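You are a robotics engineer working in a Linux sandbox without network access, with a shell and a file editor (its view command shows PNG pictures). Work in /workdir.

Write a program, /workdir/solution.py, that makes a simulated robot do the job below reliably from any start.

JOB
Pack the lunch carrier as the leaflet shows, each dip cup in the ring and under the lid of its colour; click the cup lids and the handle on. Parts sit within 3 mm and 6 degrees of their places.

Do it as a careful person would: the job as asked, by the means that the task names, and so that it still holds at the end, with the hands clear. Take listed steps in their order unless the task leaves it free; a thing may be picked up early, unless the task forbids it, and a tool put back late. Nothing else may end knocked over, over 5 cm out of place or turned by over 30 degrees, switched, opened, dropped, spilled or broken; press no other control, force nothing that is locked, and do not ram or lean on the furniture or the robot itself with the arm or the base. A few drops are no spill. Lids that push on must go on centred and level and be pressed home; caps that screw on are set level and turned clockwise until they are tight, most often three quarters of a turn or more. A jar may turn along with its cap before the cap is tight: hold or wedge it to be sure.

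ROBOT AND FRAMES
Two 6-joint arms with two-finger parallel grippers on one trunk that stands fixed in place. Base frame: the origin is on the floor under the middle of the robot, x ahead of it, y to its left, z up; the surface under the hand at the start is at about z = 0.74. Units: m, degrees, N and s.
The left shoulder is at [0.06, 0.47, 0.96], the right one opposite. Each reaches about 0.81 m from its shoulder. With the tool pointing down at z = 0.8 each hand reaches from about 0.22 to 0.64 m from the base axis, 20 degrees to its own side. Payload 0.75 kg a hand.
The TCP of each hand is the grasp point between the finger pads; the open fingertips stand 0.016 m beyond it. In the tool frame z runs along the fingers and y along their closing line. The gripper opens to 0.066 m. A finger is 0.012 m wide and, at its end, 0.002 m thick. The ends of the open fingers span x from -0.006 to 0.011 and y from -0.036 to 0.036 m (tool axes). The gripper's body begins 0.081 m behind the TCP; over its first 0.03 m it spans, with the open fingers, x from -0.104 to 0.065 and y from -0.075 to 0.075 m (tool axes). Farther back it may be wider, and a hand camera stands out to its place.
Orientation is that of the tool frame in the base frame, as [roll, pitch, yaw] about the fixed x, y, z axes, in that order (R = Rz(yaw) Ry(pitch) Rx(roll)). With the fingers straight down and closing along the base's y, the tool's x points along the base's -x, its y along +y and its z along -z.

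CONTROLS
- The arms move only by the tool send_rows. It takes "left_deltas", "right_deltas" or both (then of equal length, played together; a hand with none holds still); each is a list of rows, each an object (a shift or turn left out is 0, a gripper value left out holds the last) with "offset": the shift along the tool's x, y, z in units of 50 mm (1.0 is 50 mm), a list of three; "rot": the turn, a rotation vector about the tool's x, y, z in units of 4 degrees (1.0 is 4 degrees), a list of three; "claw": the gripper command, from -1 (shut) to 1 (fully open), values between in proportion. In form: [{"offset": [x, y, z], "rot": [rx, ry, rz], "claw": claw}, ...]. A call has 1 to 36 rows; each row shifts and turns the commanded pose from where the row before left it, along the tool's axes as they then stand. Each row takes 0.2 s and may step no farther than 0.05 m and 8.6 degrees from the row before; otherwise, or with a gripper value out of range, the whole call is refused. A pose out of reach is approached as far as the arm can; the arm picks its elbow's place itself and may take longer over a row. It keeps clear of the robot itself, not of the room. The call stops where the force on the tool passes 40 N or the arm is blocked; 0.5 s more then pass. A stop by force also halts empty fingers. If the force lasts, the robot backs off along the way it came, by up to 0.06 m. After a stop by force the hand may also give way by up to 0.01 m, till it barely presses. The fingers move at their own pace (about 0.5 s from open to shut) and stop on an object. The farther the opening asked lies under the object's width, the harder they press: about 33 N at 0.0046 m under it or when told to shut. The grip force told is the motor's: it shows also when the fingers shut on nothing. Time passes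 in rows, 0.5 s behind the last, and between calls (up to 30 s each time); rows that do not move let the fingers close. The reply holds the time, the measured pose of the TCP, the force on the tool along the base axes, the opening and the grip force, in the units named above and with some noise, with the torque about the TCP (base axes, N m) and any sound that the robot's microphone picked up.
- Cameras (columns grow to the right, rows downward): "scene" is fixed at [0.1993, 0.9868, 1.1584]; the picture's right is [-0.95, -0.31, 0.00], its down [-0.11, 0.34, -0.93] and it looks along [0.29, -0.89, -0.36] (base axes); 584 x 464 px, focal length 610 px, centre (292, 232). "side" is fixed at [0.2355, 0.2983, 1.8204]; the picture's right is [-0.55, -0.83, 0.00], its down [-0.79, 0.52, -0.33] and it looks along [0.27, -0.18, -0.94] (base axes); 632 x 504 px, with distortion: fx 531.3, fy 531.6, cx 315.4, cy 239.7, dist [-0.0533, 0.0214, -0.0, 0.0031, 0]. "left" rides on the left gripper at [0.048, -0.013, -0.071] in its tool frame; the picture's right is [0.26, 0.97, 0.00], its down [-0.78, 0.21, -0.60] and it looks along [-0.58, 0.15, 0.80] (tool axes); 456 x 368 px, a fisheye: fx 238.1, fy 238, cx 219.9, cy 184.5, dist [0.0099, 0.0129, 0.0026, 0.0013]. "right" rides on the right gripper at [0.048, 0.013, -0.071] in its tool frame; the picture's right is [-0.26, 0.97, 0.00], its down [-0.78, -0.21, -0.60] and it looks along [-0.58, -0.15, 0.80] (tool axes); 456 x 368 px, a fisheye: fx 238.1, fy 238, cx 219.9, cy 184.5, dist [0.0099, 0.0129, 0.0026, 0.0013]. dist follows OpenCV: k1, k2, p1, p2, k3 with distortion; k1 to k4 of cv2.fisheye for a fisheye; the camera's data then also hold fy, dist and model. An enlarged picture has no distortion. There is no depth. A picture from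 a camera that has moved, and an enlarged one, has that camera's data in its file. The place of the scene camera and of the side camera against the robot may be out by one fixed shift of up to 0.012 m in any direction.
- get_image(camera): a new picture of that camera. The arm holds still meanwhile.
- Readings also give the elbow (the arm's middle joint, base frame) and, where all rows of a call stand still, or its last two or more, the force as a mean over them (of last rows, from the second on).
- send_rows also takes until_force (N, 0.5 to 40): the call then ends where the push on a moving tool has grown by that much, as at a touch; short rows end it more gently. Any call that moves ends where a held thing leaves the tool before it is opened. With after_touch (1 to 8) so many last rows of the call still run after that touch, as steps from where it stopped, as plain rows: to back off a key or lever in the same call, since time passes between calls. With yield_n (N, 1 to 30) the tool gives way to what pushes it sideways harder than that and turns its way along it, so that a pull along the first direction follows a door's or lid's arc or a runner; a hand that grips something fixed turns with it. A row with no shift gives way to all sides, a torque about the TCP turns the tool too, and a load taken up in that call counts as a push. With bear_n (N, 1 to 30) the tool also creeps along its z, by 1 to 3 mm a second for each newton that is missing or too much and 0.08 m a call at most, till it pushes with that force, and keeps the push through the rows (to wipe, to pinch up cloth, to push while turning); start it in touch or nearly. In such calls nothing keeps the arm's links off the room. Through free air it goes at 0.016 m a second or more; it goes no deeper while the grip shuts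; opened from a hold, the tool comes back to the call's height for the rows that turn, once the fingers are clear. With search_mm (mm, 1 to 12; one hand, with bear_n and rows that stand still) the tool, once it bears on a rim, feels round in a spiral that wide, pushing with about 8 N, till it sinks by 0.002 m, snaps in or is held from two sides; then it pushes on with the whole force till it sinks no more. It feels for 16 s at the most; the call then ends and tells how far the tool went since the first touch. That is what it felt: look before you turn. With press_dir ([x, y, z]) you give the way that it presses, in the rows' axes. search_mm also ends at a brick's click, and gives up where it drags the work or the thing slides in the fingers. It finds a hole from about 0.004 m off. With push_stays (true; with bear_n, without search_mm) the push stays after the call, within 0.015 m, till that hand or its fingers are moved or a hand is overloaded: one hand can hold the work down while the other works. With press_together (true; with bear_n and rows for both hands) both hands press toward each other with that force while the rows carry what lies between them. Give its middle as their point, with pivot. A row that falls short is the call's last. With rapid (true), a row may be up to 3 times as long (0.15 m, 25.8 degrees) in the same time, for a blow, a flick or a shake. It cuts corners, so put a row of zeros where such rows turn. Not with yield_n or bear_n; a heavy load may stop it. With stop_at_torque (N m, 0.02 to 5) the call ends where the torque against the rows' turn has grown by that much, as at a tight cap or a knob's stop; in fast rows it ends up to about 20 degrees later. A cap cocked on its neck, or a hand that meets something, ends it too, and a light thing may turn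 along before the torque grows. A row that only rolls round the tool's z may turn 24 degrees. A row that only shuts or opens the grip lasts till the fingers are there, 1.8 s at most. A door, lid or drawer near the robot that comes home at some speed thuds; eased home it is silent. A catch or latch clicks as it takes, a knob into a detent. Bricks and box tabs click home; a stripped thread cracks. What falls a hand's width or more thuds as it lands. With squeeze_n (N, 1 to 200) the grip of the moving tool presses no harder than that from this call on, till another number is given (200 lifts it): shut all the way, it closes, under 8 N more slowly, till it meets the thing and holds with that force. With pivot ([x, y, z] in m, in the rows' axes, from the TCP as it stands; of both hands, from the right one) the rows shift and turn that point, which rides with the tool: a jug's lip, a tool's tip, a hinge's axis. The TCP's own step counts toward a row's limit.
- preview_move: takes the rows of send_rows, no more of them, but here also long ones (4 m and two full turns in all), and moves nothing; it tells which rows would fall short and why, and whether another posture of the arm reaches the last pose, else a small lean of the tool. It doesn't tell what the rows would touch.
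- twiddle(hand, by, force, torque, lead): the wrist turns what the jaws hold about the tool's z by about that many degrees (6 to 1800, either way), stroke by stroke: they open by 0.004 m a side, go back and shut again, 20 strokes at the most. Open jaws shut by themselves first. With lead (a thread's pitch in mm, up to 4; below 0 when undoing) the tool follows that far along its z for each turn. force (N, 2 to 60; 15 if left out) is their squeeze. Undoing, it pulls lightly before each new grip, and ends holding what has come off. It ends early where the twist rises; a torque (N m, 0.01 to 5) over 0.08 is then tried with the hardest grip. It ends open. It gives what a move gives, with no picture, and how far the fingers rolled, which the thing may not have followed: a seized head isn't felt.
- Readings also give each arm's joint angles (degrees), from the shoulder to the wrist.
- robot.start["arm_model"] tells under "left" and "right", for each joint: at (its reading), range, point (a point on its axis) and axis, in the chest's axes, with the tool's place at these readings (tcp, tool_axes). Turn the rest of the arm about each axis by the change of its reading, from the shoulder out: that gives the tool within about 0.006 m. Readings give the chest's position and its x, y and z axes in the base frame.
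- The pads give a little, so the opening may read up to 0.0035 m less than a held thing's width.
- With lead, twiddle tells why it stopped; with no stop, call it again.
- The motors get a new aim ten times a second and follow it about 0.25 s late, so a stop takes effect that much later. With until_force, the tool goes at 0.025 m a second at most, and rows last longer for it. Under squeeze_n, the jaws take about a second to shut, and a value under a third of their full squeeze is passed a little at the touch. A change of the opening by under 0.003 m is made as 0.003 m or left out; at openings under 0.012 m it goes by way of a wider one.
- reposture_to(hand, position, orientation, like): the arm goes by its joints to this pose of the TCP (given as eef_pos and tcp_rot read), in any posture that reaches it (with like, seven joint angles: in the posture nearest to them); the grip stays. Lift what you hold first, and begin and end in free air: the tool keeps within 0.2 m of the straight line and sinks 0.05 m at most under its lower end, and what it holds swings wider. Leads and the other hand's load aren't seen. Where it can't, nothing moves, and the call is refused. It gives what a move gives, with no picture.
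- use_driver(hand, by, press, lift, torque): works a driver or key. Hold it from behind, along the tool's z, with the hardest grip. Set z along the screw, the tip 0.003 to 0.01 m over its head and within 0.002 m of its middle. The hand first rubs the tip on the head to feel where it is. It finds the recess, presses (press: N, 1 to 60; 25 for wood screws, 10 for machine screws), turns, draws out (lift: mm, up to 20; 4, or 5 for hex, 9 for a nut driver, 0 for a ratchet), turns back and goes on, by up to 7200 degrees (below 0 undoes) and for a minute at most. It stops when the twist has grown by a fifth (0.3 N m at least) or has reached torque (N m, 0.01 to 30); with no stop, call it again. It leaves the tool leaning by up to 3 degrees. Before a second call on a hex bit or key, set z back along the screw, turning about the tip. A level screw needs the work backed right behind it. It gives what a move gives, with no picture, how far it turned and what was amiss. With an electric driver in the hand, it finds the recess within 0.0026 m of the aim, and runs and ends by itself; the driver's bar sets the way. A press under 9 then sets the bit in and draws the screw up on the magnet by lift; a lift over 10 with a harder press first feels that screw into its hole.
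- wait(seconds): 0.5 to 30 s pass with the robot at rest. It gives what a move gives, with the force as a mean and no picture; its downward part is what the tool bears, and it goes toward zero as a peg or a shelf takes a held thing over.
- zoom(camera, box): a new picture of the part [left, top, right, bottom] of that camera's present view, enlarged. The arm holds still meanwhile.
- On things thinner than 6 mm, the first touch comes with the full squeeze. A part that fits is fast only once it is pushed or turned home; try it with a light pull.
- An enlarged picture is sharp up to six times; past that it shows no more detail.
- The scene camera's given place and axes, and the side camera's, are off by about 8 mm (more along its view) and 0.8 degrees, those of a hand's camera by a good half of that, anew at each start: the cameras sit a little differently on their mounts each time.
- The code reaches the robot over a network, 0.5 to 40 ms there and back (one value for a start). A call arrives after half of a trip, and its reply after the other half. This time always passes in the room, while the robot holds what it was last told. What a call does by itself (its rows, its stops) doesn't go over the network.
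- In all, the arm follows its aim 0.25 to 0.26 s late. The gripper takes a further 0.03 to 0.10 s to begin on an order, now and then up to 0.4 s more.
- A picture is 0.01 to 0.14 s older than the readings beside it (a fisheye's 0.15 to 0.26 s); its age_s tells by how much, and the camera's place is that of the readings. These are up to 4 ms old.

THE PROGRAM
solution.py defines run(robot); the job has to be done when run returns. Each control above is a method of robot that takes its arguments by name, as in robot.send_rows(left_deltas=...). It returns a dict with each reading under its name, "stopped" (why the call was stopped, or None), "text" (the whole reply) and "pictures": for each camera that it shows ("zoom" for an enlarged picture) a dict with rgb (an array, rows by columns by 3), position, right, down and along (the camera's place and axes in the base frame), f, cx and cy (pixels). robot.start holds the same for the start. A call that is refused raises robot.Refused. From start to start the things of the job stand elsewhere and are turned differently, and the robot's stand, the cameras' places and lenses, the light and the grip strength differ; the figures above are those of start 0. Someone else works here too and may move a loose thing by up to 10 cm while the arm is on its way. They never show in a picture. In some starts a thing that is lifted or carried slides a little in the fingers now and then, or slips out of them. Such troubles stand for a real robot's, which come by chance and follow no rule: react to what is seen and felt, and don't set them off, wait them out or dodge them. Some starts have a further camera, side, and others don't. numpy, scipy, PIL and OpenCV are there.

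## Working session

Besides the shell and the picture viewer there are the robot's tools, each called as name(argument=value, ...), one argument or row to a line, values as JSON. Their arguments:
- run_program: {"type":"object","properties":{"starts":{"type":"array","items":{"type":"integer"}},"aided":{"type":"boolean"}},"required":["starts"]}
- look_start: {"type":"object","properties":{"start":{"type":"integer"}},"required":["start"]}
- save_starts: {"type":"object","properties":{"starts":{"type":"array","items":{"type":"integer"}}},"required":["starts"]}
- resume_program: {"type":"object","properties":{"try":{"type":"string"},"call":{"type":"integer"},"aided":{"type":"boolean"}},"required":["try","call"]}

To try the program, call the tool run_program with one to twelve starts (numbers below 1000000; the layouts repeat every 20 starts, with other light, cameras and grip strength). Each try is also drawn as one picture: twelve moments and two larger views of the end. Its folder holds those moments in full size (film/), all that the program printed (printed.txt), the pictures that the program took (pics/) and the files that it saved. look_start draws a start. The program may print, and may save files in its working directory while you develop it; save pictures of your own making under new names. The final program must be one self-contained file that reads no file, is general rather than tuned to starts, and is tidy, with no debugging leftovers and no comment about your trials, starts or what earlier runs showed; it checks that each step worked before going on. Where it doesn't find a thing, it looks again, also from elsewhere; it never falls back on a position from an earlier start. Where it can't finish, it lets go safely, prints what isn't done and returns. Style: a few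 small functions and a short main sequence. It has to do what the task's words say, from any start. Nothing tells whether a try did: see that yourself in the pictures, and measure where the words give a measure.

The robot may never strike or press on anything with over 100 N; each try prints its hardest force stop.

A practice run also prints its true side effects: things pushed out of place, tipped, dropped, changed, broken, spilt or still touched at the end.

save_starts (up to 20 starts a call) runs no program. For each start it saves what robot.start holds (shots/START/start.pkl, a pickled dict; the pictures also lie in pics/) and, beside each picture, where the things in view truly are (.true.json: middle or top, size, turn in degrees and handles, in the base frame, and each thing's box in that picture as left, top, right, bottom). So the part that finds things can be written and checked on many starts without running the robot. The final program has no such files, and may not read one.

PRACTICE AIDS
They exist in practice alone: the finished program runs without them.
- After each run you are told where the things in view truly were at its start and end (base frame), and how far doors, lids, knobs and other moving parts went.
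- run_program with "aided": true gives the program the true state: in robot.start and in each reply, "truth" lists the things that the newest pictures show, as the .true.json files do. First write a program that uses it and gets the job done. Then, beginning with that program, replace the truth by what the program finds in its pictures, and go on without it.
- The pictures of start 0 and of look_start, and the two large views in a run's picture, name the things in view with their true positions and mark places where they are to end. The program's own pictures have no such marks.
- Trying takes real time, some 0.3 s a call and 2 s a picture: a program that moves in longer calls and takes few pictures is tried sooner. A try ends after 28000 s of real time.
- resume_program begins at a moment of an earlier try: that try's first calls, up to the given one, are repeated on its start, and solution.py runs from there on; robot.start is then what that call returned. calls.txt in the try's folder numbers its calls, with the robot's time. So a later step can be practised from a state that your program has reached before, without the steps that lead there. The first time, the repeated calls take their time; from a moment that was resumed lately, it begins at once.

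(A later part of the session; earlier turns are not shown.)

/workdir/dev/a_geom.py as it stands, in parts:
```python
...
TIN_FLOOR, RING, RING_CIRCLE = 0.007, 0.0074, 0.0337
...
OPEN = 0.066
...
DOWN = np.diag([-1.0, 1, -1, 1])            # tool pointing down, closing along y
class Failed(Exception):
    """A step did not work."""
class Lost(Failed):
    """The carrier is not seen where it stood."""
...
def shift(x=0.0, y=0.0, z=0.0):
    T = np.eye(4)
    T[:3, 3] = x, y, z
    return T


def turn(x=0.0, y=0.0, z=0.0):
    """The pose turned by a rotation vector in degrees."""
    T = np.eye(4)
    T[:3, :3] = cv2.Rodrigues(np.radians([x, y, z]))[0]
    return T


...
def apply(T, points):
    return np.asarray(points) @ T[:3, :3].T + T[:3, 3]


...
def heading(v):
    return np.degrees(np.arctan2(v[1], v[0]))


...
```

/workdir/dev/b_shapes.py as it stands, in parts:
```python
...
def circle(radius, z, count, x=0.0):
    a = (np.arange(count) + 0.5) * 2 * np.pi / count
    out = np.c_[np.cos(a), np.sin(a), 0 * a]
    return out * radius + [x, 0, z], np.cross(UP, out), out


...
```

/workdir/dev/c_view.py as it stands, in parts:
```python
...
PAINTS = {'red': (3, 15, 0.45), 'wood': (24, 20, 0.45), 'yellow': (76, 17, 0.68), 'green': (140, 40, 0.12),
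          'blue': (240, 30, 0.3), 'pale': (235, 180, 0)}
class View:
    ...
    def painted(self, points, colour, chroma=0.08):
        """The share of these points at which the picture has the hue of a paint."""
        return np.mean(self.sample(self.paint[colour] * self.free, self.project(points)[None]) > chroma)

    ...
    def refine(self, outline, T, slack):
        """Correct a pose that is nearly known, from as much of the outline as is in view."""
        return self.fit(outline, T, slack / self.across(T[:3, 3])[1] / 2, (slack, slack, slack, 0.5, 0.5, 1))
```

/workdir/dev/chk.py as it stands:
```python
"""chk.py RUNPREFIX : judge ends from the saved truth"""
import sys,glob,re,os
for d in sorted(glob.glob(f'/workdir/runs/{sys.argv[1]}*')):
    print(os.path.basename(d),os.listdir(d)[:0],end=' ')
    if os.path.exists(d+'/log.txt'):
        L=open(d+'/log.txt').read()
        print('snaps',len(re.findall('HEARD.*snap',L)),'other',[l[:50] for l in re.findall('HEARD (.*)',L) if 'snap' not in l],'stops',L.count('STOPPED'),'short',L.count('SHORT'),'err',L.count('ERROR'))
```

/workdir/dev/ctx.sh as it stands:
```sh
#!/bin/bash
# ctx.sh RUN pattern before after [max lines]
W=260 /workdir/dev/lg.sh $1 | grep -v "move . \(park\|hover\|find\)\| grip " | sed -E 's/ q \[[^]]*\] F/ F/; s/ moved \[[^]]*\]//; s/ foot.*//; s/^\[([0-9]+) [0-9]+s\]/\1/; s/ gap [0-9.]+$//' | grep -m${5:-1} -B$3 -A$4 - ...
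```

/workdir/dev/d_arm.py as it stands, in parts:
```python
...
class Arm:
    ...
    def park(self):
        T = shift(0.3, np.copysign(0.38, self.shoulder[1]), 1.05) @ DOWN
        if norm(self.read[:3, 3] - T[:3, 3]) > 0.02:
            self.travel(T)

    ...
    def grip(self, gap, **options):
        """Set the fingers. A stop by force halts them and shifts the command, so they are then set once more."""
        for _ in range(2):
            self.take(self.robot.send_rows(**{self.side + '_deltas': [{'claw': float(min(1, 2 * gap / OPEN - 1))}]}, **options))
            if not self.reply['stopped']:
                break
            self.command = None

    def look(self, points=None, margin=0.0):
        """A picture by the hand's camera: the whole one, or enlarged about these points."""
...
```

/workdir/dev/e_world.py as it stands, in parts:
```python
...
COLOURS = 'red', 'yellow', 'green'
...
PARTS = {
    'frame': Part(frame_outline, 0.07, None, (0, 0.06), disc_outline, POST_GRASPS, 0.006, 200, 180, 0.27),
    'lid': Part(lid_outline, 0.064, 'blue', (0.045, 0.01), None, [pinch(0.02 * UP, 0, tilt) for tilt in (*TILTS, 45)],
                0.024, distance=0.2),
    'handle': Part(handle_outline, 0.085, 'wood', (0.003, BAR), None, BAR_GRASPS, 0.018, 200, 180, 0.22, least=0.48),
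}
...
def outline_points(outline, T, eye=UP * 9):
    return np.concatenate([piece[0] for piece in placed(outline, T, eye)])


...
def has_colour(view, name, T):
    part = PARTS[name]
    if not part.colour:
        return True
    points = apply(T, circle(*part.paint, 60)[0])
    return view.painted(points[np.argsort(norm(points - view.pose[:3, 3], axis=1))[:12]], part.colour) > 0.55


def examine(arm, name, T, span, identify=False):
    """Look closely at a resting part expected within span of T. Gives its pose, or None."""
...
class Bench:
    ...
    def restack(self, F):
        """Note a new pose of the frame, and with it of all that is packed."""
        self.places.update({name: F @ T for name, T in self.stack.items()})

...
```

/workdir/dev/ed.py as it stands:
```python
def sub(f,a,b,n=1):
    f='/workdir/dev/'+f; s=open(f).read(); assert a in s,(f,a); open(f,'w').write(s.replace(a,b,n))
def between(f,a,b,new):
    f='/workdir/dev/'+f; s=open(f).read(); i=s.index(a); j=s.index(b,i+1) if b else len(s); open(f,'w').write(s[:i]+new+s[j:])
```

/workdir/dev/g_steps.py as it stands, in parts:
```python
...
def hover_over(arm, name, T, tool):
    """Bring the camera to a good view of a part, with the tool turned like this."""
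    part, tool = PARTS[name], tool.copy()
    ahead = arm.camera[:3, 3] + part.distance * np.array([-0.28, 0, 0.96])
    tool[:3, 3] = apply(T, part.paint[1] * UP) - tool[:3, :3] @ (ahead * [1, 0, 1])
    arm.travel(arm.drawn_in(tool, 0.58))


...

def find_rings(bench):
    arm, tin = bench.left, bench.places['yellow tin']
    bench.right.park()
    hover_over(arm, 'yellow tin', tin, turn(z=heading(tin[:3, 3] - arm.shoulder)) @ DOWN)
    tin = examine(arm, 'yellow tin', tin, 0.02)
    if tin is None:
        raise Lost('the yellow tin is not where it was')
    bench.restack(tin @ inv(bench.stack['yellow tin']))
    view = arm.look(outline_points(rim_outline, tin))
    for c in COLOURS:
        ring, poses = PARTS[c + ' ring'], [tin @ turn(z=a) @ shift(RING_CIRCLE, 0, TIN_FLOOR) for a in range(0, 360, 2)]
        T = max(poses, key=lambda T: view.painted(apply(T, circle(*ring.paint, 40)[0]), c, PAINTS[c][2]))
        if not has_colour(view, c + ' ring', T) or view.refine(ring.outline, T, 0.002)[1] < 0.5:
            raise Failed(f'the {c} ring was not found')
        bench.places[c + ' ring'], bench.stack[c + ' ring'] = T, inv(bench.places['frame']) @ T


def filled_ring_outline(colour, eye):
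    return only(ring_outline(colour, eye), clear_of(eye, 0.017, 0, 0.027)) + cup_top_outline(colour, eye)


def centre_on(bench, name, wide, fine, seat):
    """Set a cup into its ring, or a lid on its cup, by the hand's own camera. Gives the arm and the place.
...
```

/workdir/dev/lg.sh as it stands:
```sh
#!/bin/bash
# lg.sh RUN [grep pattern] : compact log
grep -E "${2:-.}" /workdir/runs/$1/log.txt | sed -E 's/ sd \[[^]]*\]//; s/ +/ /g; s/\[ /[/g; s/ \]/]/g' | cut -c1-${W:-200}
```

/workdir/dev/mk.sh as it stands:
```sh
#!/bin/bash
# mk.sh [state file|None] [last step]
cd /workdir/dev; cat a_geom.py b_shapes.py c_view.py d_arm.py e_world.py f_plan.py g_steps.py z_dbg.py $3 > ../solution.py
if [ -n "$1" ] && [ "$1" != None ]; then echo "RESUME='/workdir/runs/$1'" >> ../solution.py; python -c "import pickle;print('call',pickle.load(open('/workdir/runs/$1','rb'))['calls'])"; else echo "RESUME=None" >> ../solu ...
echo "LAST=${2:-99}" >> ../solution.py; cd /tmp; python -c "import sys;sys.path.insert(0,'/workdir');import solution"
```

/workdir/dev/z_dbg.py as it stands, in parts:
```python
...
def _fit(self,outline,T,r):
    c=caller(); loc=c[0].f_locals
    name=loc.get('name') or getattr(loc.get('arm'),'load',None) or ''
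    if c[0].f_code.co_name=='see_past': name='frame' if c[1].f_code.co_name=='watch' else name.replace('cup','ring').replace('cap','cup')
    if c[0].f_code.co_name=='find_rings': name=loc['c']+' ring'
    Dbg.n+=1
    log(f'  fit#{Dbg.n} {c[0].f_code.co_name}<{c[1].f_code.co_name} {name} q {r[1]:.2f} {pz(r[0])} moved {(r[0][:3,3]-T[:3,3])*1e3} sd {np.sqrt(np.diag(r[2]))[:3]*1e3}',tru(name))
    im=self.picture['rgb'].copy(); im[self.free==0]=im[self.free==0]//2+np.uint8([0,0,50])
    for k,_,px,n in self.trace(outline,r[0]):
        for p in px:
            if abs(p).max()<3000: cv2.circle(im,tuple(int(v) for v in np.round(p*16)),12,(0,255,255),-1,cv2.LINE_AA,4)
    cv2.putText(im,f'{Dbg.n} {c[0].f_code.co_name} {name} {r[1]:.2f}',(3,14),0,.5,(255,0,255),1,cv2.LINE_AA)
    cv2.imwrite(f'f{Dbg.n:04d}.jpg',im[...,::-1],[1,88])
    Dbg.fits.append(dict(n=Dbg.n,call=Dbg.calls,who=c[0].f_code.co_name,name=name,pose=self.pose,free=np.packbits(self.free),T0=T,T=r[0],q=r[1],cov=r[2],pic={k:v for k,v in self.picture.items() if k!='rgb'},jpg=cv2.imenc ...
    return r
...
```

View /tmp/m.png

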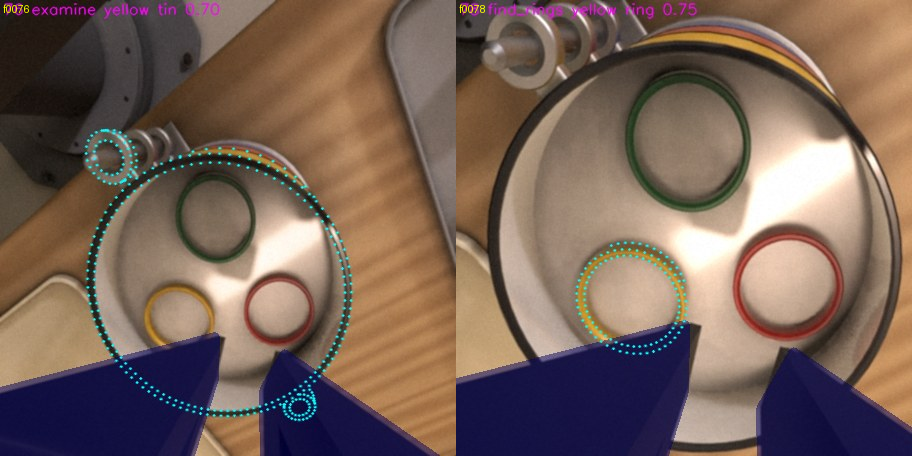

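```bash
cd /workdir/dev; python - <<'E'
from ed import *
between('g_steps.py',"def find_rings(bench)","def filled_ring",'''def find_rings(bench):
    """Look into the yellow tin for the rings that are not yet known."""
    arm, tin = bench.left, bench.places['yellow tin']
    bench.right.park()
    arm.grip(OPEN)
    hover_over(arm, 'yellow tin', tin, turn(z=heading(tin[:3, 3] - arm.shoulder)) @ DOWN)
    tin = examine(arm, 'yellow tin', tin, 0.02)
    if tin is None:
        raise Lost('the yellow tin is not where it was')
    bench.restack(tin @ inv(bench.stack['yellow tin']))
    view = arm.look(outline_points(rim_outline, tin))
    poses = [tin @ turn(z=a) @ shift(RING_CIRCLE, 0, TIN_FLOOR) for a in range(0, 360, 2)]
    for name in [c + ' ring' for c in COLOURS if c + ' ring' not in bench.stack]:
        ring = PARTS[name]
        T = max(poses, key=lambda T: view.painted(apply(T, circle(*ring.paint, 40)[0]), ring.colour, PAINTS[ring.colour][2]))
        seen, quality, _ = view.refine(ring.outline, T, 0.002)
        if quality < 0.5 or not has_colour(view, name, seen):
            raise Failed(f'the {name} was not found')
        bench.places[name], bench.stack[name] = T, inv(bench.places['frame']) @ T


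''')
sub('z_dbg.py',"    if c[0].f_code.co_name=='find_rings': name=loc['c']+' ring'\n","")
E
./mk.sh
```

```text
(no output)
```

run_program(
  starts=[24,29,22,35,36,37,38,39],
  aided=true,
)

```text
start 24: the program ran to its end; ended at 878 s after 568 calls; force stops 0; side effects: none; picture: runs/039_start24/film.png
truly, at the start (base frame, m): carrier frame middle [0.405, 0.12, 0.824], turned -7.0 degrees; blue rice tin middle [0.396, 0.466, 0.769], turned -2.0 degrees; red adobo tin middle [0.56, 0.43, 0.769], turned -90.0 degrees; yellow dip tin middle [0.421, -0.105, 0.769], turned 94.0 degrees; red dip cup middle [0.58, 0.285, 0.757], turned -90.0 degrees; yellow dip cup middle [0.425, 0.326, 0.757], turned -150.0 degrees; green dip cup middle [0.515, 0.285, 0.757], turned -90.0 degrees; carrier lid middle [0.574, -0.11, 0.759], turned 92.0 degrees; red cup lid middle [0.438, 0.254, 0.749], turned -91.0 degrees; yellow cup lid middle [0.519, -0.376, 0.745], turned -24.0 degrees; green cup lid middle [0.605, -0.265, 0.749], turned -90.0 degrees; carrier handle middle [0.384, -0.28, 0.775], turned 137.0 degrees; carrier lid tray middle [0.48, -0.19, 0.748], turned -90.0 degrees; rice and adobo tray middle [0.48, 0.38, 0.746], turned -90.0 degrees
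truly, at the end (base frame, m): carrier frame middle [0.357, 0.066, 0.824], turned 2.0 degrees; blue rice tin middle [0.357, 0.065, 0.772], turned 2.0 degrees; red adobo tin middle [0.357, 0.065, 0.817], turned -177.0 degrees; yellow dip tin middle [0.358, 0.066, 0.862], turned -178.0 degrees; red dip cup middle [0.387, 0.084, 0.858], turned -55.0 degrees; yellow dip cup middle [0.36, 0.032, 0.858], turned 91.0 degrees; green dip cup middle [0.328, 0.081, 0.858], turned 91.0 degrees; carrier lid middle [0.357, 0.066, 0.897], turned 124.0 degrees; red cup lid middle [0.387, 0.084, 0.871], turned 47.0 degrees; yellow cup lid middle [0.36, 0.032, 0.871], turned -11.0 degrees; green cup lid middle [0.328, 0.081, 0.871], turned -103.0 degrees; carrier handle middle [0.357, 0.066, 0.922], turned -178.0 degrees; rice and adobo tray middle [0.476, 0.381, 0.746], turned -91.0 degrees; carrier lid tray middle [0.48, -0.19, 0.748], turned -90.0 degrees

start 29: the program ran to its end; ended at 975 s after 625 calls; force stops 0; side effects: none; picture: runs/039_start29/film.png
truly, at the start (base frame, m): carrier frame middle [0.495, 0.129, 0.824], turned -177.0 degrees; blue rice tin middle [0.4, 0.48, 0.769], turned -90.0 degrees; red adobo tin middle [0.56, 0.48, 0.769], turned -90.0 degrees; yellow dip tin middle [0.4, -0.095, 0.769], turned -90.0 degrees; red dip cup middle [0.556, 0.348, 0.757], turned 36.0 degrees; yellow dip cup middle [0.355, 0.32, 0.757], turned -162.0 degrees; green dip cup middle [0.481, 0.24, 0.754], turned 134.0 degrees; carrier lid middle [0.56, -0.09, 0.759], turned -90.0 degrees; red cup lid middle [0.447, 0.335, 0.749], turned -90.0 degrees; yellow cup lid middle [0.545, -0.238, 0.749], turned -90.0 degrees; green cup lid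 middle [0.605, -0.215, 0.749], turned -90.0 degrees; carrier handle middle [0.425, -0.24, 0.775], turned 0.0 degrees; carrier lid tray middle [0.48, -0.14, 0.748], turned -90.0 degrees; rice and adobo tray middle [0.48, 0.43, 0.746], turned -90.0 degrees
truly, at the end (base frame, m): carrier frame middle [0.349, 0.115, 0.824], turned -178.0 degrees; blue rice tin middle [0.35, 0.114, 0.772], turned -178.0 degrees; red adobo tin middle [0.35, 0.114, 0.817], turned -178.0 degrees; yellow dip tin middle [0.35, 0.114, 0.862], turned 1.0 degrees; red dip cup middle [0.321, 0.096, 0.858], turned -109.0 degrees; yellow dip cup middle [0.35, 0.148, 0.858], turned -73.0 degrees; green dip cup middle [0.38, 0.097, 0.858], turned 122.0 degrees; carrier lid middle [0.35, 0.115, 0.897], turned -55.0 degrees; red cup lid middle [0.321, 0.096, 0.871], turned 40.0 degrees; yellow cup lid middle [0.35, 0.148, 0.871], turned 77.0 degrees; green cup lid middle [0.38, 0.097, 0.871], turned 81.0 degrees; carrier handle middle [0.349, 0.115, 0.922], turned 2.0 degrees; rice and adobo tray middle [0.48, 0.43, 0.746], turned -90.0 degrees; carrier lid tray middle [0.479, -0.14, 0.748], turned -90.0 degrees
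Trouble: the red cap has moved.
Trouble: the right arm stopped: stopped in row 7 (right hand): the held thing left the tool; the commanded pose is now the measured one.

start 22: the program ran to its end; ended at 861 s after 551 calls; force stops 0; side effects: none; picture: runs/039_start22/film.png
truly, at the start (base frame, m): carrier frame middle [0.455, 0.142, 0.824], turned -116.0 degrees; blue rice tin middle [0.427, 0.517, 0.769], turned 166.0 degrees; red adobo tin middle [0.61, 0.48, 0.769], turned -90.0 degrees; yellow dip tin middle [0.45, -0.095, 0.769], turned -90.0 degrees; red dip cup middle [0.725, 0.448, 0.754], turned 37.0 degrees; yellow dip cup middle [0.396, 0.341, 0.757], turned -180.0 degrees; green dip cup middle [0.565, 0.335, 0.757], turned -90.0 degrees; carrier lid middle [0.61, -0.09, 0.759], turned -90.0 degrees; red cup lid middle [0.496, 0.319, 0.749], turned -111.0 degrees; yellow cup lid middle [0.595, -0.238, 0.749], turned -90.0 degrees; green cup lid middle [0.65, -0.26, 0.749], turned 97.0 degrees; carrier handle middle [0.475, -0.24, 0.775], turned 0.0 degrees; carrier lid tray middle [0.53, -0.14, 0.748], turned -90.0 degrees
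truly, at the end (base frame, m): carrier frame middle [0.408, 0.126, 0.824], turned -179.0 degrees; blue rice tin middle [0.408, 0.126, 0.772], turned 1.0 degrees; red adobo tin middle [0.408, 0.126, 0.817], turned -179.0 degrees; yellow dip tin middle [0.409, 0.127, 0.862], turned 1.0 degrees; red dip cup middle [0.38, 0.109, 0.858], turned -119.0 degrees; yellow dip cup middle [0.408, 0.161, 0.858], turned -60.0 degrees; green dip cup middle [0.439, 0.111, 0.858], turned -112.0 degrees; carrier lid middle [0.407, 0.127, 0.897], turned -73.0 degrees; red cup lid middle [0.38, 0.109, 0.871], turned -137.0 degrees; yellow cup lid middle [0.408, 0.161, 0.871], turned 136.0 degrees; green cup lid middle [0.439, 0.111, 0.871], turned 168.0 degrees; carrier handle middle [0.408, 0.126, 0.922], turned 1.0 degrees; rice and adobo tray middle [0.53, 0.429, 0.746], turned -90.0 degrees

start 35: the program ran to its end; ended at 878 s after 558 calls; force stops 0; side effects: none; picture: runs/039_start35/film.png
truly, at the start (base frame, m): carrier frame middle [0.409, 0.072, 0.824], turned 16.0 degrees; blue rice tin middle [0.35, 0.43, 0.769], turned -90.0 degrees; red adobo tin middle [0.51, 0.43, 0.769], turned -90.0 degrees; yellow dip tin middle [0.35, -0.145, 0.769], turned -90.0 degrees; red dip cup middle [0.548, 0.3, 0.757], turned -29.0 degrees; yellow dip cup middle [0.33, 0.285, 0.757], turned -90.0 degrees; green dip cup middle [0.465, 0.285, 0.757], turned -90.0 degrees; carrier lid middle [0.51, -0.14, 0.759], turned -90.0 degrees; red cup lid middle [0.397, 0.285, 0.749], turned -90.0 degrees; yellow cup lid middle [0.5, -0.365, 0.745], turned -63.0 degrees; green cup lid middle [0.553, -0.28, 0.749], turned -102.0 degrees; carrier handle middle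 [0.379, -0.298, 0.755], turned 110.0 degrees; carrier lid tray middle [0.43, -0.19, 0.748], turned -90.0 degrees; rice and adobo tray middle [0.43, 0.38, 0.746], turned -90.0 degrees
truly, at the end (base frame, m): carrier frame middle [0.307, 0.084, 0.824], turned -3.0 degrees; blue rice tin middle [0.307, 0.083, 0.772], turned 178.0 degrees; red adobo tin middle [0.307, 0.084, 0.817], turned 177.0 degrees; yellow dip tin middle [0.306, 0.083, 0.862], turned -2.0 degrees; red dip cup middle [0.277, 0.067, 0.858], turned 168.0 degrees; yellow dip cup middle [0.308, 0.117, 0.858], turned 18.0 degrees; green dip cup middle [0.335, 0.065, 0.858], turned -100.0 degrees; carrier lid middle [0.306, 0.083, 0.897], turned -46.0 degrees; red cup lid middle [0.277, 0.067, 0.871], turned -132.0 degrees; yellow cup lid middle [0.308, 0.117, 0.871], turned -21.0 degrees; green cup lid middle [0.335, 0.065, 0.871], turned -148.0 degrees; carrier handle middle [0.307, 0.084, 0.922], turned 177.0 degrees; rice and adobo tray middle [0.43, 0.38, 0.746], turned -90.0 degrees; carrier lid tray middle [0.43, -0.19, 0.748], turned -90.0 degrees

start 36: the program ran to its end; ended at 852 s after 551 calls; force stops 0; side effects: none; picture: runs/039_start36/film.png
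truly, at the start (base frame, m): carrier frame middle [0.455, 0.089, 0.824], turned 102.0 degrees; blue rice tin middle [0.45, 0.43, 0.769], turned -90.0 degrees; red adobo tin middle [0.61, 0.43, 0.769], turned -90.0 degrees; yellow dip tin middle [0.45, -0.145, 0.769], turned -90.0 degrees; red dip cup middle [0.654, 0.274, 0.757], turned -110.0 degrees; yellow dip cup middle [0.43, 0.285, 0.757], turned -90.0 degrees; green dip cup middle [0.565, 0.285, 0.757], turned -90.0 degrees; carrier lid middle [0.61, -0.14, 0.759], turned -90.0 degrees; red cup lid middle [0.497, 0.285, 0.749], turned -90.0 degrees; yellow cup lid middle [0.546, -0.372, 0.745], turned 178.0 degrees; green cup lid middle [0.641, -0.296, 0.749], turned 156.0 degrees; carrier handle middle [0.475, -0.29, 0.775], turned 0.0 degrees; carrier lid tray middle [0.53, -0.19, 0.748], turned -90.0 degrees; rice and adobo tray middle [0.53, 0.38, 0.746], turned -90.0 degrees
truly, at the end (base frame, m): carrier frame middle [0.406, 0.061, 0.824], turned -177.0 degrees; blue rice tin middle [0.406, 0.061, 0.772], turned -176.0 degrees; red adobo tin middle [0.406, 0.06, 0.817], turned -176.0 degrees; yellow dip tin middle [0.406, 0.06, 0.862], turned 3.0 degrees; red dip cup middle [0.378, 0.041, 0.858], turned 125.0 degrees; yellow dip cup middle [0.404, 0.093, 0.858], turned 11.0 degrees; green dip cup middle [0.437, 0.044, 0.858], turned -112.0 degrees; carrier lid middle [0.406, 0.059, 0.897], turned -57.0 degrees; red cup lid middle [0.378, 0.041, 0.871], turned -118.0 degrees; yellow cup lid middle [0.404, 0.093, 0.871], turned 79.0 degrees; green cup lid middle [0.437, 0.044, 0.871], turned -166.0 degrees; carrier handle middle [0.406, 0.061, 0.922], turned 3.0 degrees; rice and adobo tray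 middle [0.533, 0.379, 0.746], turned -90.0 degrees; carrier lid tray middle [0.53, -0.19, 0.748], turned -90.0 degrees

start 37: the program ran to its end; ended at 910 s after 569 calls; force stops 0; side effects: none; picture: runs/039_start37/film.png
truly, at the start (base frame, m): carrier frame middle [0.502, 0.078, 0.824], turned 87.0 degrees; blue rice tin middle [0.35, 0.43, 0.769], turned -90.0 degrees; red adobo tin middle [0.51, 0.43, 0.769], turned -90.0 degrees; yellow dip tin middle [0.35, -0.145, 0.769], turned -90.0 degrees; red dip cup middle [0.562, 0.259, 0.757], turned 136.0 degrees; yellow dip cup middle [0.33, 0.285, 0.757], turned -90.0 degrees; green dip cup middle [0.457, 0.269, 0.757], turned -87.0 degrees; carrier lid middle [0.51, -0.14, 0.759], turned -90.0 degrees; red cup lid middle [0.396, 0.255, 0.749], turned -41.0 degrees; yellow cup lid middle [0.502, -0.263, 0.749], turned -22.0 degrees; green cup lid middle [0.576, -0.27, 0.749], turned 108.0 degrees; carrier handle middle [0.375, -0.29, 0.775], turned 0.0 degrees; rice and adobo tray middle [0.43, 0.38, 0.746], turned -90.0 degrees; carrier lid tray middle [0.43, -0.19, 0.748], turned -90.0 degrees; lunch carrier leaflet middle [0.72, 0.094, 0.873], turned -90.0 degrees
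truly, at the end (base frame, m): carrier frame middle [0.306, 0.074, 0.824], turned -177.0 degrees; blue rice tin middle [0.306, 0.073, 0.772], turned -177.0 degrees; red adobo tin middle [0.306, 0.073, 0.817], turned -176.0 degrees; yellow dip tin middle [0.305, 0.073, 0.862], turned 3.0 degrees; red dip cup middle [0.277, 0.053, 0.858], turned 8.0 degrees; yellow dip cup middle [0.304, 0.106, 0.858], turned 2.0 degrees; green dip cup middle [0.336, 0.057, 0.858], turned -99.0 degrees; carrier lid middle [0.306, 0.072, 0.897], turned -57.0 degrees; red cup lid middle [0.277, 0.053, 0.871], turned -83.0 degrees; yellow cup lid middle [0.304, 0.106, 0.871], turned 55.0 degrees; green cup lid middle [0.336, 0.057, 0.871], turned -84.0 degrees; carrier handle middle [0.306, 0.074, 0.922], turned 3.0 degrees; rice and adobo tray middle [0.43, 0.379, 0.746], turned -90.0 degrees; carrier lid tray middle [0.43, -0.189, 0.748], turned -90.0 degrees
Trouble: the lid is not seen at its place.

start 38: the program ran to its end; ended at 912 s after 574 calls; force stops 0; side effects: none; picture: runs/039_start38/film.png
truly, at the start (base frame, m): carrier frame middle [0.371, 0.036, 0.824], turned 81.0 degrees; blue rice tin middle [0.35, 0.38, 0.769], turned -90.0 degrees; red adobo tin middle [0.51, 0.38, 0.769], turned -90.0 degrees; yellow dip tin middle [0.35, -0.195, 0.769], turned -90.0 degrees; red dip cup middle [0.569, 0.221, 0.757], turned 5.0 degrees; yellow dip cup middle [0.33, 0.235, 0.757], turned -90.0 degrees; green dip cup middle [0.465, 0.235, 0.757], turned -90.0 degrees; carrier lid middle [0.5, -0.184, 0.759], turned 80.0 degrees; red cup lid middle [0.397, 0.235, 0.749], turned -90.0 degrees; yellow cup lid middle [0.526, -0.424, 0.745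], turned 98.0 degrees; green cup lid middle [0.555, -0.315, 0.749], turned -90.0 degrees; carrier handle middle [0.325, -0.359, 0.773], turned -136.0 degrees; carrier lid tray middle [0.43, -0.24, 0.748], turned -90.0 degrees; rice and adobo tray middle [0.43, 0.33, 0.746], turned -90.0 degrees; lunch carrier leaflet middle [0.714, 0.055, 0.873], turned -91.0 degrees
truly, at the end (base frame, m): carrier frame middle [0.305, 0.034, 0.824], turned -177.0 degrees; blue rice tin middle [0.306, 0.034, 0.772], turned -177.0 degrees; red adobo tin middle [0.306, 0.034, 0.817], turned -177.0 degrees; yellow dip tin middle [0.304, 0.034, 0.862], turned 3.0 degrees; red dip cup middle [0.276, 0.015, 0.858], turned -151.0 degrees; yellow dip cup middle [0.303, 0.067, 0.858], turned 26.0 degrees; green dip cup middle [0.335, 0.018, 0.858], turned -92.0 degrees; carrier lid middle [0.304, 0.034, 0.898], turned 105.0 degrees; red cup lid middle [0.276, 0.015, 0.871], turned -102.0 degrees; yellow cup lid middle [0.303, 0.067, 0.871], turned 169.0 degrees; green cup lid middle [0.335, 0.018, 0.871], turned 63.0 degrees; carrier handle middle [0.305, 0.034, 0.922], turned 3.0 degrees; rice and adobo tray middle [0.43, 0.329, 0.746], turned -90.0 degrees; carrier lid tray middle [0.43, -0.24, 0.748], turned -90.0 degrees
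Trouble: the lid has moved.

start 39: the program ran to its end; ended at 883 s after 547 calls; force stops 0; side effects: none; picture: runs/039_start39/film.png
truly, at the start (base frame, m): carrier frame middle [0.463, 0.194, 0.824], turned 142.0 degrees; blue rice tin middle [0.35, 0.53, 0.769], turned -90.0 degrees; red adobo tin middle [0.51, 0.53, 0.769], turned -90.0 degrees; yellow dip tin middle [0.35, -0.045, 0.769], turned -90.0 degrees; red dip cup middle [0.558, 0.39, 0.757], turned -58.0 degrees; yellow dip cup middle [0.291, 0.399, 0.757], turned 162.0 degrees; green dip cup middle [0.465, 0.385, 0.757], turned -90.0 degrees; carrier lid middle [0.51, -0.04, 0.759], turned -90.0 degrees; red cup lid middle [0.383, 0.354, 0.749], turned 1.0 degrees; yellow cup lid middle [0.518, -0.142, 0.749], turned 18.0 degrees; green cup lid middle [0.563, -0.213, 0.749], turned -64.0 degrees; carrier handle middle [0.351, -0.165, 0.753], turned 175.0 degrees; carrier lid tray middle [0.43, -0.09, 0.748], turned -90.0 degrees; rice and adobo tray middle [0.43, 0.48, 0.746], turned -90.0 degrees; lunch carrier leaflet middle [0.724, 0.185, 0.873], turned -88.0 degrees
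truly, at the end (base frame, m): carrier frame middle [0.303, 0.167, 0.824], turned -177.0 degrees; blue rice tin middle [0.304, 0.167, 0.772], turned -176.0 degrees; red adobo tin middle [0.304, 0.167, 0.817], turned -177.0 degrees; yellow dip tin middle [0.303, 0.166, 0.862], turned -177.0 degrees; red dip cup middle [0.332, 0.185, 0.858], turned -23.0 degrees; yellow dip cup middle [0.305, 0.131, 0.858], turned 47.0 degrees; green dip cup middle [0.273, 0.181, 0.858], turned 43.0 degrees; carrier lid middle [0.303, 0.167, 0.897], turned -102.0 degrees; red cup lid middle [0.332, 0.185, 0.871], turned -42.0 degrees; yellow cup lid middle [0.305, 0.131, 0.871], turned 167.0 degrees; green cup lid middle [0.273, 0.181, 0.871], turned 75.0 degrees; carrier handle middle [0.303, 0.167, 0.922], turned -177.0 degrees; rice and adobo tray middle [0.43, 0.48, 0.746], turned -90.0 degrees; carrier lid tray middle [0.43, -0.09, 0.748], turned -90.0 degrees
```

```bash
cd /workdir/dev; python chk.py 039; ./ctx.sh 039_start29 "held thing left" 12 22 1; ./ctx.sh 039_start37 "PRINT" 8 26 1
```

```text
039_start22 [] snaps 4 other [] stops 0 short 0 err 0
039_start24 [] snaps 4 other [] stops 0 short 0 err 0
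039_start29 [] snaps 4 other ['heard: thud'] stops 1 short 0 err 0
039_start35 [] snaps 4 other [] stops 0 short 0 err 0
039_start36 [] snaps 4 other [] stops 0 short 0 err 0
039_start37 [] snaps 4 other [] stops 0 short 0 err 0
039_start38 [] snaps 4 other [] stops 0 short 0 err 0
039_start39 [] snaps 4 other [] stops 0 short 0 err 0
493 PRESS [2. -2. -0.4] [-1. -0.9 -0.] F [1.4 -2.6 26.8] | true [382. 97. 870.] yaw 81.0 tilt 1
494 move l press to [385.5 100.5 912.3] miss [0.4 0.3 -4.9] 0.5deg F [-1.3 2.4 -6.4]
494 STEP 11 lower_on ['lid'] cpu 106
494 plan lid 0.3s right start [557.5 -89.9 744.] yaw 30.0 lean [0. -0.] axis [0.59, 0.0, -0.81] goal [351.4 119.8 881.9] yaw 60.6 lean [0. -0.] clear 
500 fit#136 examine<pick_up lid q 0.77 [562. -91.4 744.8] yaw 30.0 lean [0.2 -0.6] | true [560. -90. 759.] yaw -90.0 tilt 0
501 move r pick_up to [531. -109.3 820.2] miss [-1.3 -1.4 -2.5] 0.3deg F [-11.8 -8.5 2.1]
503 fit#137 pick_up<fetch lid q 0.72 [561.9 -92.3 745.] yaw 30.0 lean [0.1 -0.6] | true [560. -90. 759.] yaw -90.0 tilt 0
504 move r pick_up to [544. -102.8 800.4] miss [-0.9 -0.6 -1.7] 0.2deg F [-12.2 -9.6 2.4]
505 move r pick_up to [556.5 -95.5 780.] miss [0.1 -0.2 -0.1] 0.3deg F [-13.4 -10.6 4.]
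507 move r pick_up to [557.1 -95.8 819.6] miss [-3.5 -2. -15.1] 1.7deg F [4.2 3.3 -8.4]
508 SOUND heard 'thud'
508 HEARD heard: thud
stopped in row 7 (right hand): the held thing left the tool; the commanded pose is now t
508 STOPPED stopped in row 7 (right hand): the held thing left the tool; the commanded pose is now the measured one
508 move r lower_on to [553.6 -97.8 1020.] miss [1. -0.6 -41.5] 0.6deg F [-0.1 -0.1 -1.]
508 PRINT Trouble: the right arm stopped: stopped in row 7 (right hand): the held thing left the tool; the commanded pose is now the measured one. [' 
511 ANCHOR
512 move r let_go to [531. -111.9 1020.4] miss [0.1 1.1 -5.7] 0.7deg F [15.1 10.5 1.6]
518 fit#138 examine<scan lid q 0.77 [557.8 -93.5 743.7] yaw -0.0 lean [0.3 -0.2] | true [557. -92. 759.] yaw -86.0 tilt 0
518 plan lid 0.7s right start [557.8 -93.4 744.] yaw 30.0 lean [0. -0.] axis [0.59, 0.0, -0.81] goal [351.4 119.8 881.9] yaw 60.6 lean [0. -0.] clear 
522 fit#139 examine<pick_up lid q 0.77 [558.6 -93.8 744.6] yaw 30.0 lean [0.2 -0.6] | true [557. -92. 759.] yaw -86.0 tilt 0
523 move r pick_up to [527.6 -111.7 820.] miss [0.5 0.3 0.6] 0.2deg F [-11.1 -9.4 3.2]
525 fit#140 pick_up<fetch lid q 0.73 [558.2 -94.4 745.1] yaw 30.0 lean [0.1 -0.6] | true [557. -92. 759.] yaw -86.0 tilt 0
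526 move r pick_up to [540.3 -105. 800.5] miss [0.6 0.2 -0.3] 0.2deg F [-11.5 -8.9 3.8]
527 move r pick_up to [552.8 -97.7 780.1] miss [-0.3 -0.2 -0.1] 0.1deg F [-11.1 -8.5 3.6]
529 move r pick_up to [553.4 -98.3 819.9] miss [-1.5 -1.9 -8.3] 0.9deg F [-0.8 -0.4 -8.9]
530 move r lower_on to [551.9 -100.2 1020.] miss [-1.6 0.7 -0.9] 0.6deg F [-1. -1.1 -7.9]
531 move r lower_on to [347.3 110.6 1020.] miss [-0.1 0.1 -0.8] 0.4deg F [-8.9 -21.2 -7.4]
532 move r lower_on to [348.9 113.8 969.7] miss [-1. -0.4 -0.3] 0.5deg F [2.9 3.3 4.6]
534 move l watch to [320.7 283.7 1020.] miss [1.9 -1.9 -1.6] 0.3deg F [-6.8 5.6 -2.2]
535 move l watch to [320.7 283.7 993.6] miss [0.8 0.7 -1.1] 0.3deg F [1.4 -1. 5.8]
536 fit#141 track<watch lid q 0.70 [351.7 121. 925.6] yaw 60.5 lean [-0.3 0.6] | true [350. 119. 943.] yaw -55.0 tilt 1
537 fit#142 see_past<watch frame q 0.57 [349.8 117.8 739.4] yaw -178.2 lean [0.1 -0.6] | true [349. 115. 824.] yaw -178.0 tilt 0
538 fit#143 track<watch lid q 0.68 [351.8 121.4 926.1] yaw 60.5 lean [-0.4 0.9] | true [350. 119. 943.] yaw -55.0 tilt 1
539 move r descend to [348.6 110.2 957.9] miss [0.2 0.5 -1.4] 0.2deg F [1.7 5.1 3.5]
476 fit#136 track<descend lid q 0.64 [305.6 69.5 897.8] yaw 64.1 lean [0.2 -0.1] | true [306. 75. 912.] yaw -55.0 tilt 0
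476 MISS lid h 14 [-0.4 0.2 0.3] [-0. 0.2 0.5]
477 move r lower_on to [306.3 76.8 917.7] miss [-0.2 0.3 0.8] 0.2deg F [0.6 3.3 4.8]
479 fit#137 track<lower_on lid q 0.47 [305.7 76.8 885.8] yaw 63.3 lean [-0.5 0.2] | true [306. 75. 900.] yaw -57.0 tilt 3
479 fit#138 track<lower_on lid q 0.50 [306.2 71.7 884.3] yaw 63.1 lean [1.3 1.1] | true [306. 75. 900.] yaw -57.0 tilt 3
481 move r let_go to [298.2 59.4 962.1] miss [-0.5 0.3 -4.1] 0.6deg F [3.5 10.2 -2.2]
482 fit#139 confirm<confirm lid q 0.44 [304.8 78.9 886.7] yaw 63.6 lean [-1.3 0.5] | true [306. 75. 900.] yaw -57.0 tilt 3
482 CONFIRM lid [0. 0. 0.] [-0. 0. -0.] proud 0.0
482 PRINT Trouble: the lid is not seen at its place. [" confirm(bench, eye, name, goal, 0.006 if name == 'handle' else 0.003)", ' try: _cf(bench,eye,n
484 move l let_go to [270.8 255.4 1003.4] miss [-1. 2. 3.] 0.5deg F [0.4 -2.2 -6.6]
487 move r let_go to [289.6 41.4 1006.8] miss [0.9 1.7 3.] 0.3deg F [1.9 3.9 -4.9]
488 plan lid 0.5s left start [305.9 69.8 883.5] yaw 33.6 lean [-0. -0.] axis [0.0, 0.0, -1.0] goal [305.9 69.8 883.5] yaw 33.6 lean [-0. -0.] clear 23
491 fit#140 examine<pick_up lid q 0.77 [302.8 71.4 883.7] yaw 33.5 lean [-3.6 0.1] | true [306. 75. 900.] yaw -57.0 tilt 3
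492 move l pick_up to [305.6 71.7 969.6] miss [-3.9 -1.2 -2.2] 0.2deg F [0.3 -1.5 5.1]
494 fit#141 pick_up<fetch lid q 0.70 [303.3 71.6 884.1] yaw 33.6 lean [-2.4 0.3] | true [306. 75. 900.] yaw -57.0 tilt 3
495 move l pick_up to [305.8 70.9 945.1] miss [-1.1 0.3 -0.6] 0.3deg F [2.5 -1.1 4.6]
496 move l pick_up to [305.9 71.9 920.1] miss [-0.3 -0.9 -1.2] 0.2deg F [1.5 -0.7 3.9]
498 move l pick_up to [305.7 71.3 958.7] miss [-0.6 0.3 -6.3] 0.6deg F [0. -1.2 -6.8]
499 move l lower_on to [305.1 71.6 1020.] miss [0.4 -0.3 -2.] 0.4deg F [0.2 0.4 -7.7]
500 move l lower_on to [308.5 70.9 1020.] miss [1.2 -0. -2.] 0.5deg F [8.9 -14.9 1.7]
501 move l lower_on to [308.5 70.9 971.1] miss [-0.4 -0. 1.3] 0.1deg F [1.3 -0.9 3.7]
503 move r watch to [268.9 -133.3 1037.6] miss [-1.1 -0.5 0.2] 0.4deg F [-5.8 -8.8 -5.5]
504 fit#142 track<watch lid q 0.69 [309.4 76.7 931.3] yaw 33.6 lean [-1.1 -0.6] | true [308. 74. 951.] yaw -57.0 tilt 1
505 fit#143 see_past<watch frame q 0.63 [307.8 73.7 736.1] yaw -176.1 lean [-0.2 -0.2] | true [306. 74. 824.] yaw -176.0 tilt 0
506 fit#144 track<watch lid q 0.67 [310.3 76.1 930.9] yaw 33.6 lean [-1.1 -0.6] | true [308. 75. 951.] yaw -57.0 tilt 1
507 move l descend to [305.7 68.6 952.3] miss [-1.1 0.6 -3.8] 0.3deg F [1.4 -2.3 3.2]
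508 fit#145 track<descend lid q 0.68 [307.5 72.7 909.3] yaw 34.3 lean [0.2 -0.4] | true [305. 72. 929.] yaw -57.0 tilt 0
508 MISS lid h 33 [-0.9 0.1 -1.5] [0. 0.5 0.4]
509 move l descend to [305.1 69.5 931.] miss [-0. -0.6 0.] 0.2deg F [1.7 -1.7 2.8]
510 fit#146 track<descend lid q 0.69 [308.8 71.9 892.2] yaw 34.0 lean [-0. 0.1] | true [306. 72. 912.] yaw -57.0 tilt 0
510 MISS lid h 14 [-0.3 -1.3 0.4] [-0. -0.1 0.2]
511 move l lower_on to [304.7 70.2 919.6] miss [0.5 -0.8 0.7] 0.2deg F [1.4 -1.4 3.4]
513 fit#147 track<lower_on lid q 0.67 [307.9 71.3 878.2] yaw 33.7 lean [-0.5 0.9] | true [306. 72. 898.] yaw -57.0 tilt 0
515 move l let_go to [304.8 70.2 966.6] miss [-0.2 -0. 1.4] 0.2deg F [0.6 -0.7 -6.1]
516 fit#148 confirm<confirm lid q 0.70 [308.2 71.6 878.4] yaw 33.9 lean [0.2 -0.1] | true [306. 72. 897.] yaw -57.0 tilt 0
```

View /workdir/runs/039_start38/film.png

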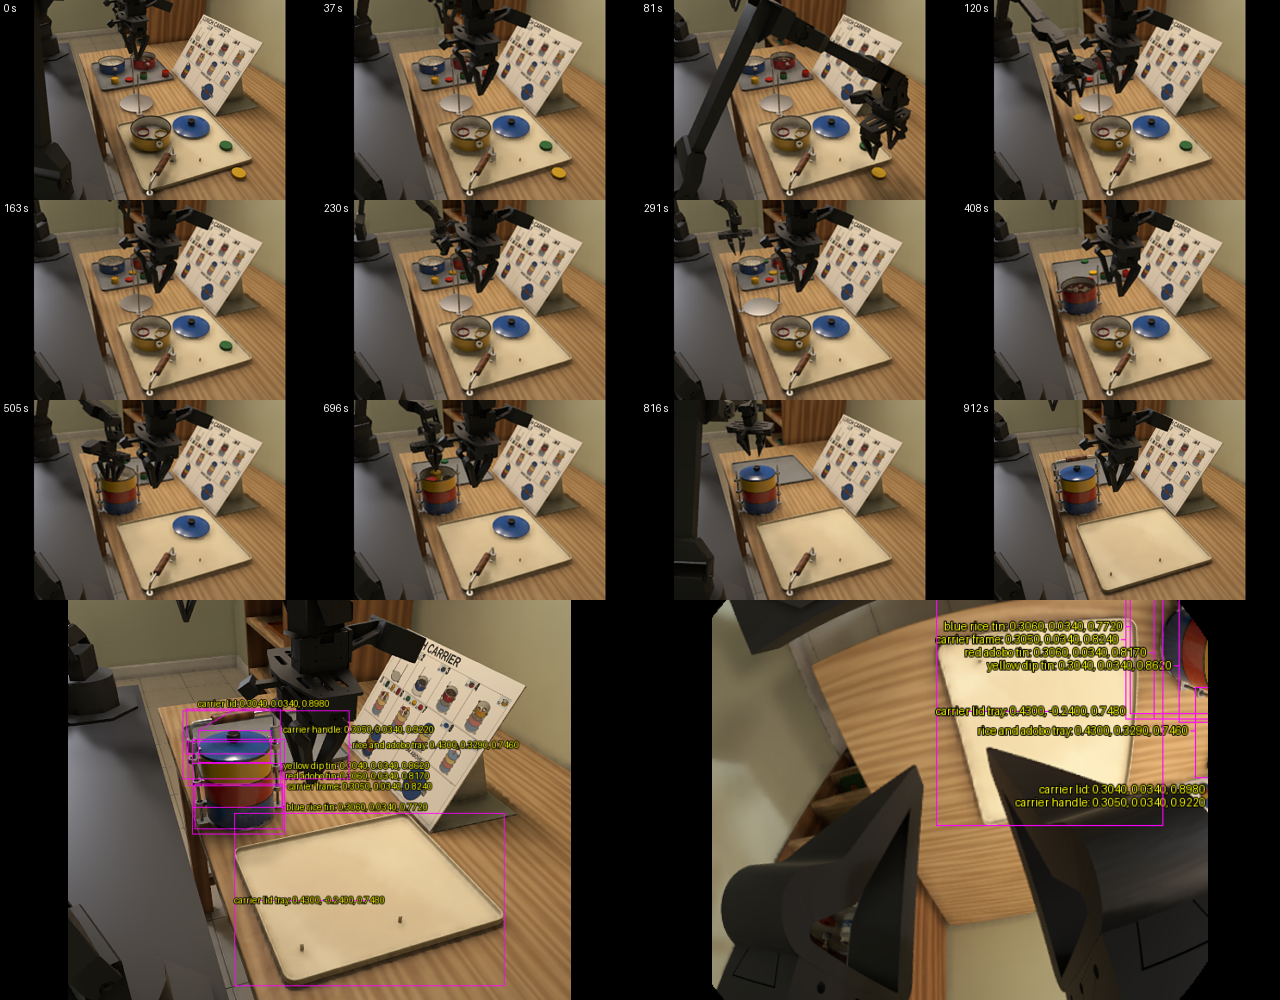

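```bash
cd /workdir/runs; for d in 03[4-9]_*; do grep -n -B6 -A0 "STOPPED.*held thing left" $d/log.txt | grep -E "move|STOPPED" | tail -2 | sed -E 's/ +/ /g' | cut -c1-140 | sed "s/^/$d /"; grep -A3 "STOPPED.*held thing left" $d/log.txt | grep move | head -1 | sed -E 's/ +/ /g' | cut -c1-120; done; echo; for d in 03[6-9]_*; do grep -h "PRINT" $d/log.txt | sed -E 's/.*PRINT //; s/\. \[.*//; s/: stopped.*//' | sort | uniq -c | sed "s/^/$d /"; done
```

```text
034_start6 330-[328 544s] move r pick_up to [ 292.9 -223.9 834.9] miss [-2.2 -0.8 -3.8] 1.2deg q [ 2. 50. -24.] F [-0.4 -0.9 -9. ] gap 1.9
034_start6 331:[329 546s] STOPPED stopped in row 4 (right hand): the held thing left the tool; the commanded pose is now the measured one
[329 546s] move r lower_on to [ 290.7 -224.7 1020. ] miss [ -0.4 -0.9 -100.9] 0.2deg q [ 2. 67. -24.] F [2.7 3.4 1.8] ga
036_start14 255-[239 393s] move l pick_up to [ 342.7 -108.9 825. ] miss [ -2.2 4.5 -18.1] 2.2deg q [-1. 54. 7.] F [ 0.4 -0.7 -7.4] gap 2.6
036_start14 256:[240 395s] STOPPED stopped in row 6 (left hand): the held thing left the tool; the commanded pose is now the measured one
[240 395s] move l lower_on to [ 319.3 -62.6 1020. ] miss [ 8.1 -11.6 -67.1] 0.4deg q [-0. 69. 6.] F [-1.5 2.5 -0.6] gap 
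038_start24 169-[165 280s] move l set_down to [301.6 85.8 898.6] miss [-0.5 -1.6 1.2] 0.5deg q [-1. 67. 66.] F [ 0.2 -2.4 4.2] gap 3.6
038_start24 170:[166 282s] STOPPED stopped in row 5 (left hand): the held thing left the tool; the commanded pose is now the measured one
[166 282s] move l set_down to [301.6 85.8 878.6] miss [ 1.1 -2.5 4.3] 0.5deg q [-1. 63. 66.] F [ 2.9 -4.1 2.1] gap 0.0
038_start34 249-[235 388s] move l pick_up to [ 340.6 -109.9 786.1] miss [ 0.5 0. -0.7] 0.2deg q [-1. 48. 8.] F [-7.9 15.8 3.5] gap 19.0
038_start34 251:[237 391s] STOPPED stopped in row 6 (left hand): the held thing left the tool; the commanded pose is now the measured one
[237 391s] move l pick_up to [ 341.3 -110.4 825.4] miss [ 0. 0.8 -9.2] 0.6deg q [-1. 53. 7.] F [0.2 3.5 0.2] gap 0.0
039_start29 556-[507 794s] move r pick_up to [557.1 -95.8 819.6] miss [ -3.5 -2. -15.1] 1.7deg q [-10. 25. 20.] F [ 4.2 3.3 -8.4] gap 23.7
039_start29 560:[508 797s] STOPPED stopped in row 7 (right hand): the held thing left the tool; the commanded pose is now the measured one
[508 797s] move r lower_on to [ 553.6 -97.8 1020. ] miss [ 1. -0.6 -41.5] 0.6deg q [-4. 50. 13.] F [-0.1 -0.1 -1. ] gap 

036_start14       1 Trouble: the left arm stopped
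036_start18       1 Trouble: the fingers missed the yellow cap
036_start18       1 Trouble: the left arm stopped: out of reach
036_start19       1 Trouble: the handle is not seen in the hand
036_start28       1 Trouble: the green cap is not where it was
036_start28       1 Trouble: the yellow cap is not where it was
037_start20       1 NOT DONE 12 ['handle'] 
037_start20       8 Trouble: no arm can bring the handle to its place
037_start20       1 Trouble: the yellow cap has moved
037_start22       1 NOT DONE 12 ['handle'] 
037_start22       8 Trouble: no arm can bring the handle to its place
037_start23       1 Trouble: the green cap has moved
037_start24       1 NOT DONE 1 ['frame'] 
037_start24       1 Trouble: the fingers missed the frame
037_start24       1 Trouble: the frame has moved
037_start24       6 Trouble: the frame is not where it was
037_start25       1 NOT DONE 12 ['handle'] 
037_start25       8 Trouble: no arm can bring the handle to its place
037_start25       1 Trouble: the green cap has moved
037_start25       1 Trouble: the lid does not sit well
037_start26       1 Trouble: the red cap does not slip into place
038_start24       1 NOT DONE 10 ['green cap'] 
038_start24       1 Trouble: the fingers missed the frame
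038_start24       2 Trouble: the fingers missed the green cap
038_start24       1 Trouble: the frame is not where it was
038_start24       2 Trouble: the green cap does not slip into place
038_start24       1 Trouble: the green cap is not seen in the hand
038_start24       1 Trouble: the left arm stopped
038_start24       1 Trouble: the left arm stopped: out of reach
038_start24       2 Trouble: the place for the green cap is not seen
038_start24       4 Trouble: the yellow cap does not slip into place
038_start24       1 Trouble: the yellow cap is not seen in the hand
038_start29       1 NOT DONE 1 ['frame'] 
038_start29       8 Trouble: the frame is not where it was
038_start31       1 Trouble: the green cap has moved
038_start31       1 Trouble: the green ring was not found
038_start33       1 Trouble: the lid does not slip into place
038_start33       1 Trouble: the yellow cap has moved
038_start34       1 Trouble: the left arm stopped
039_start29       1 Trouble: the red cap has moved
039_start29       1 Trouble: the right arm stopped
039_start37       1 Trouble: the lid is not seen at its place
039_start38       1 Trouble: the lid has moved
```

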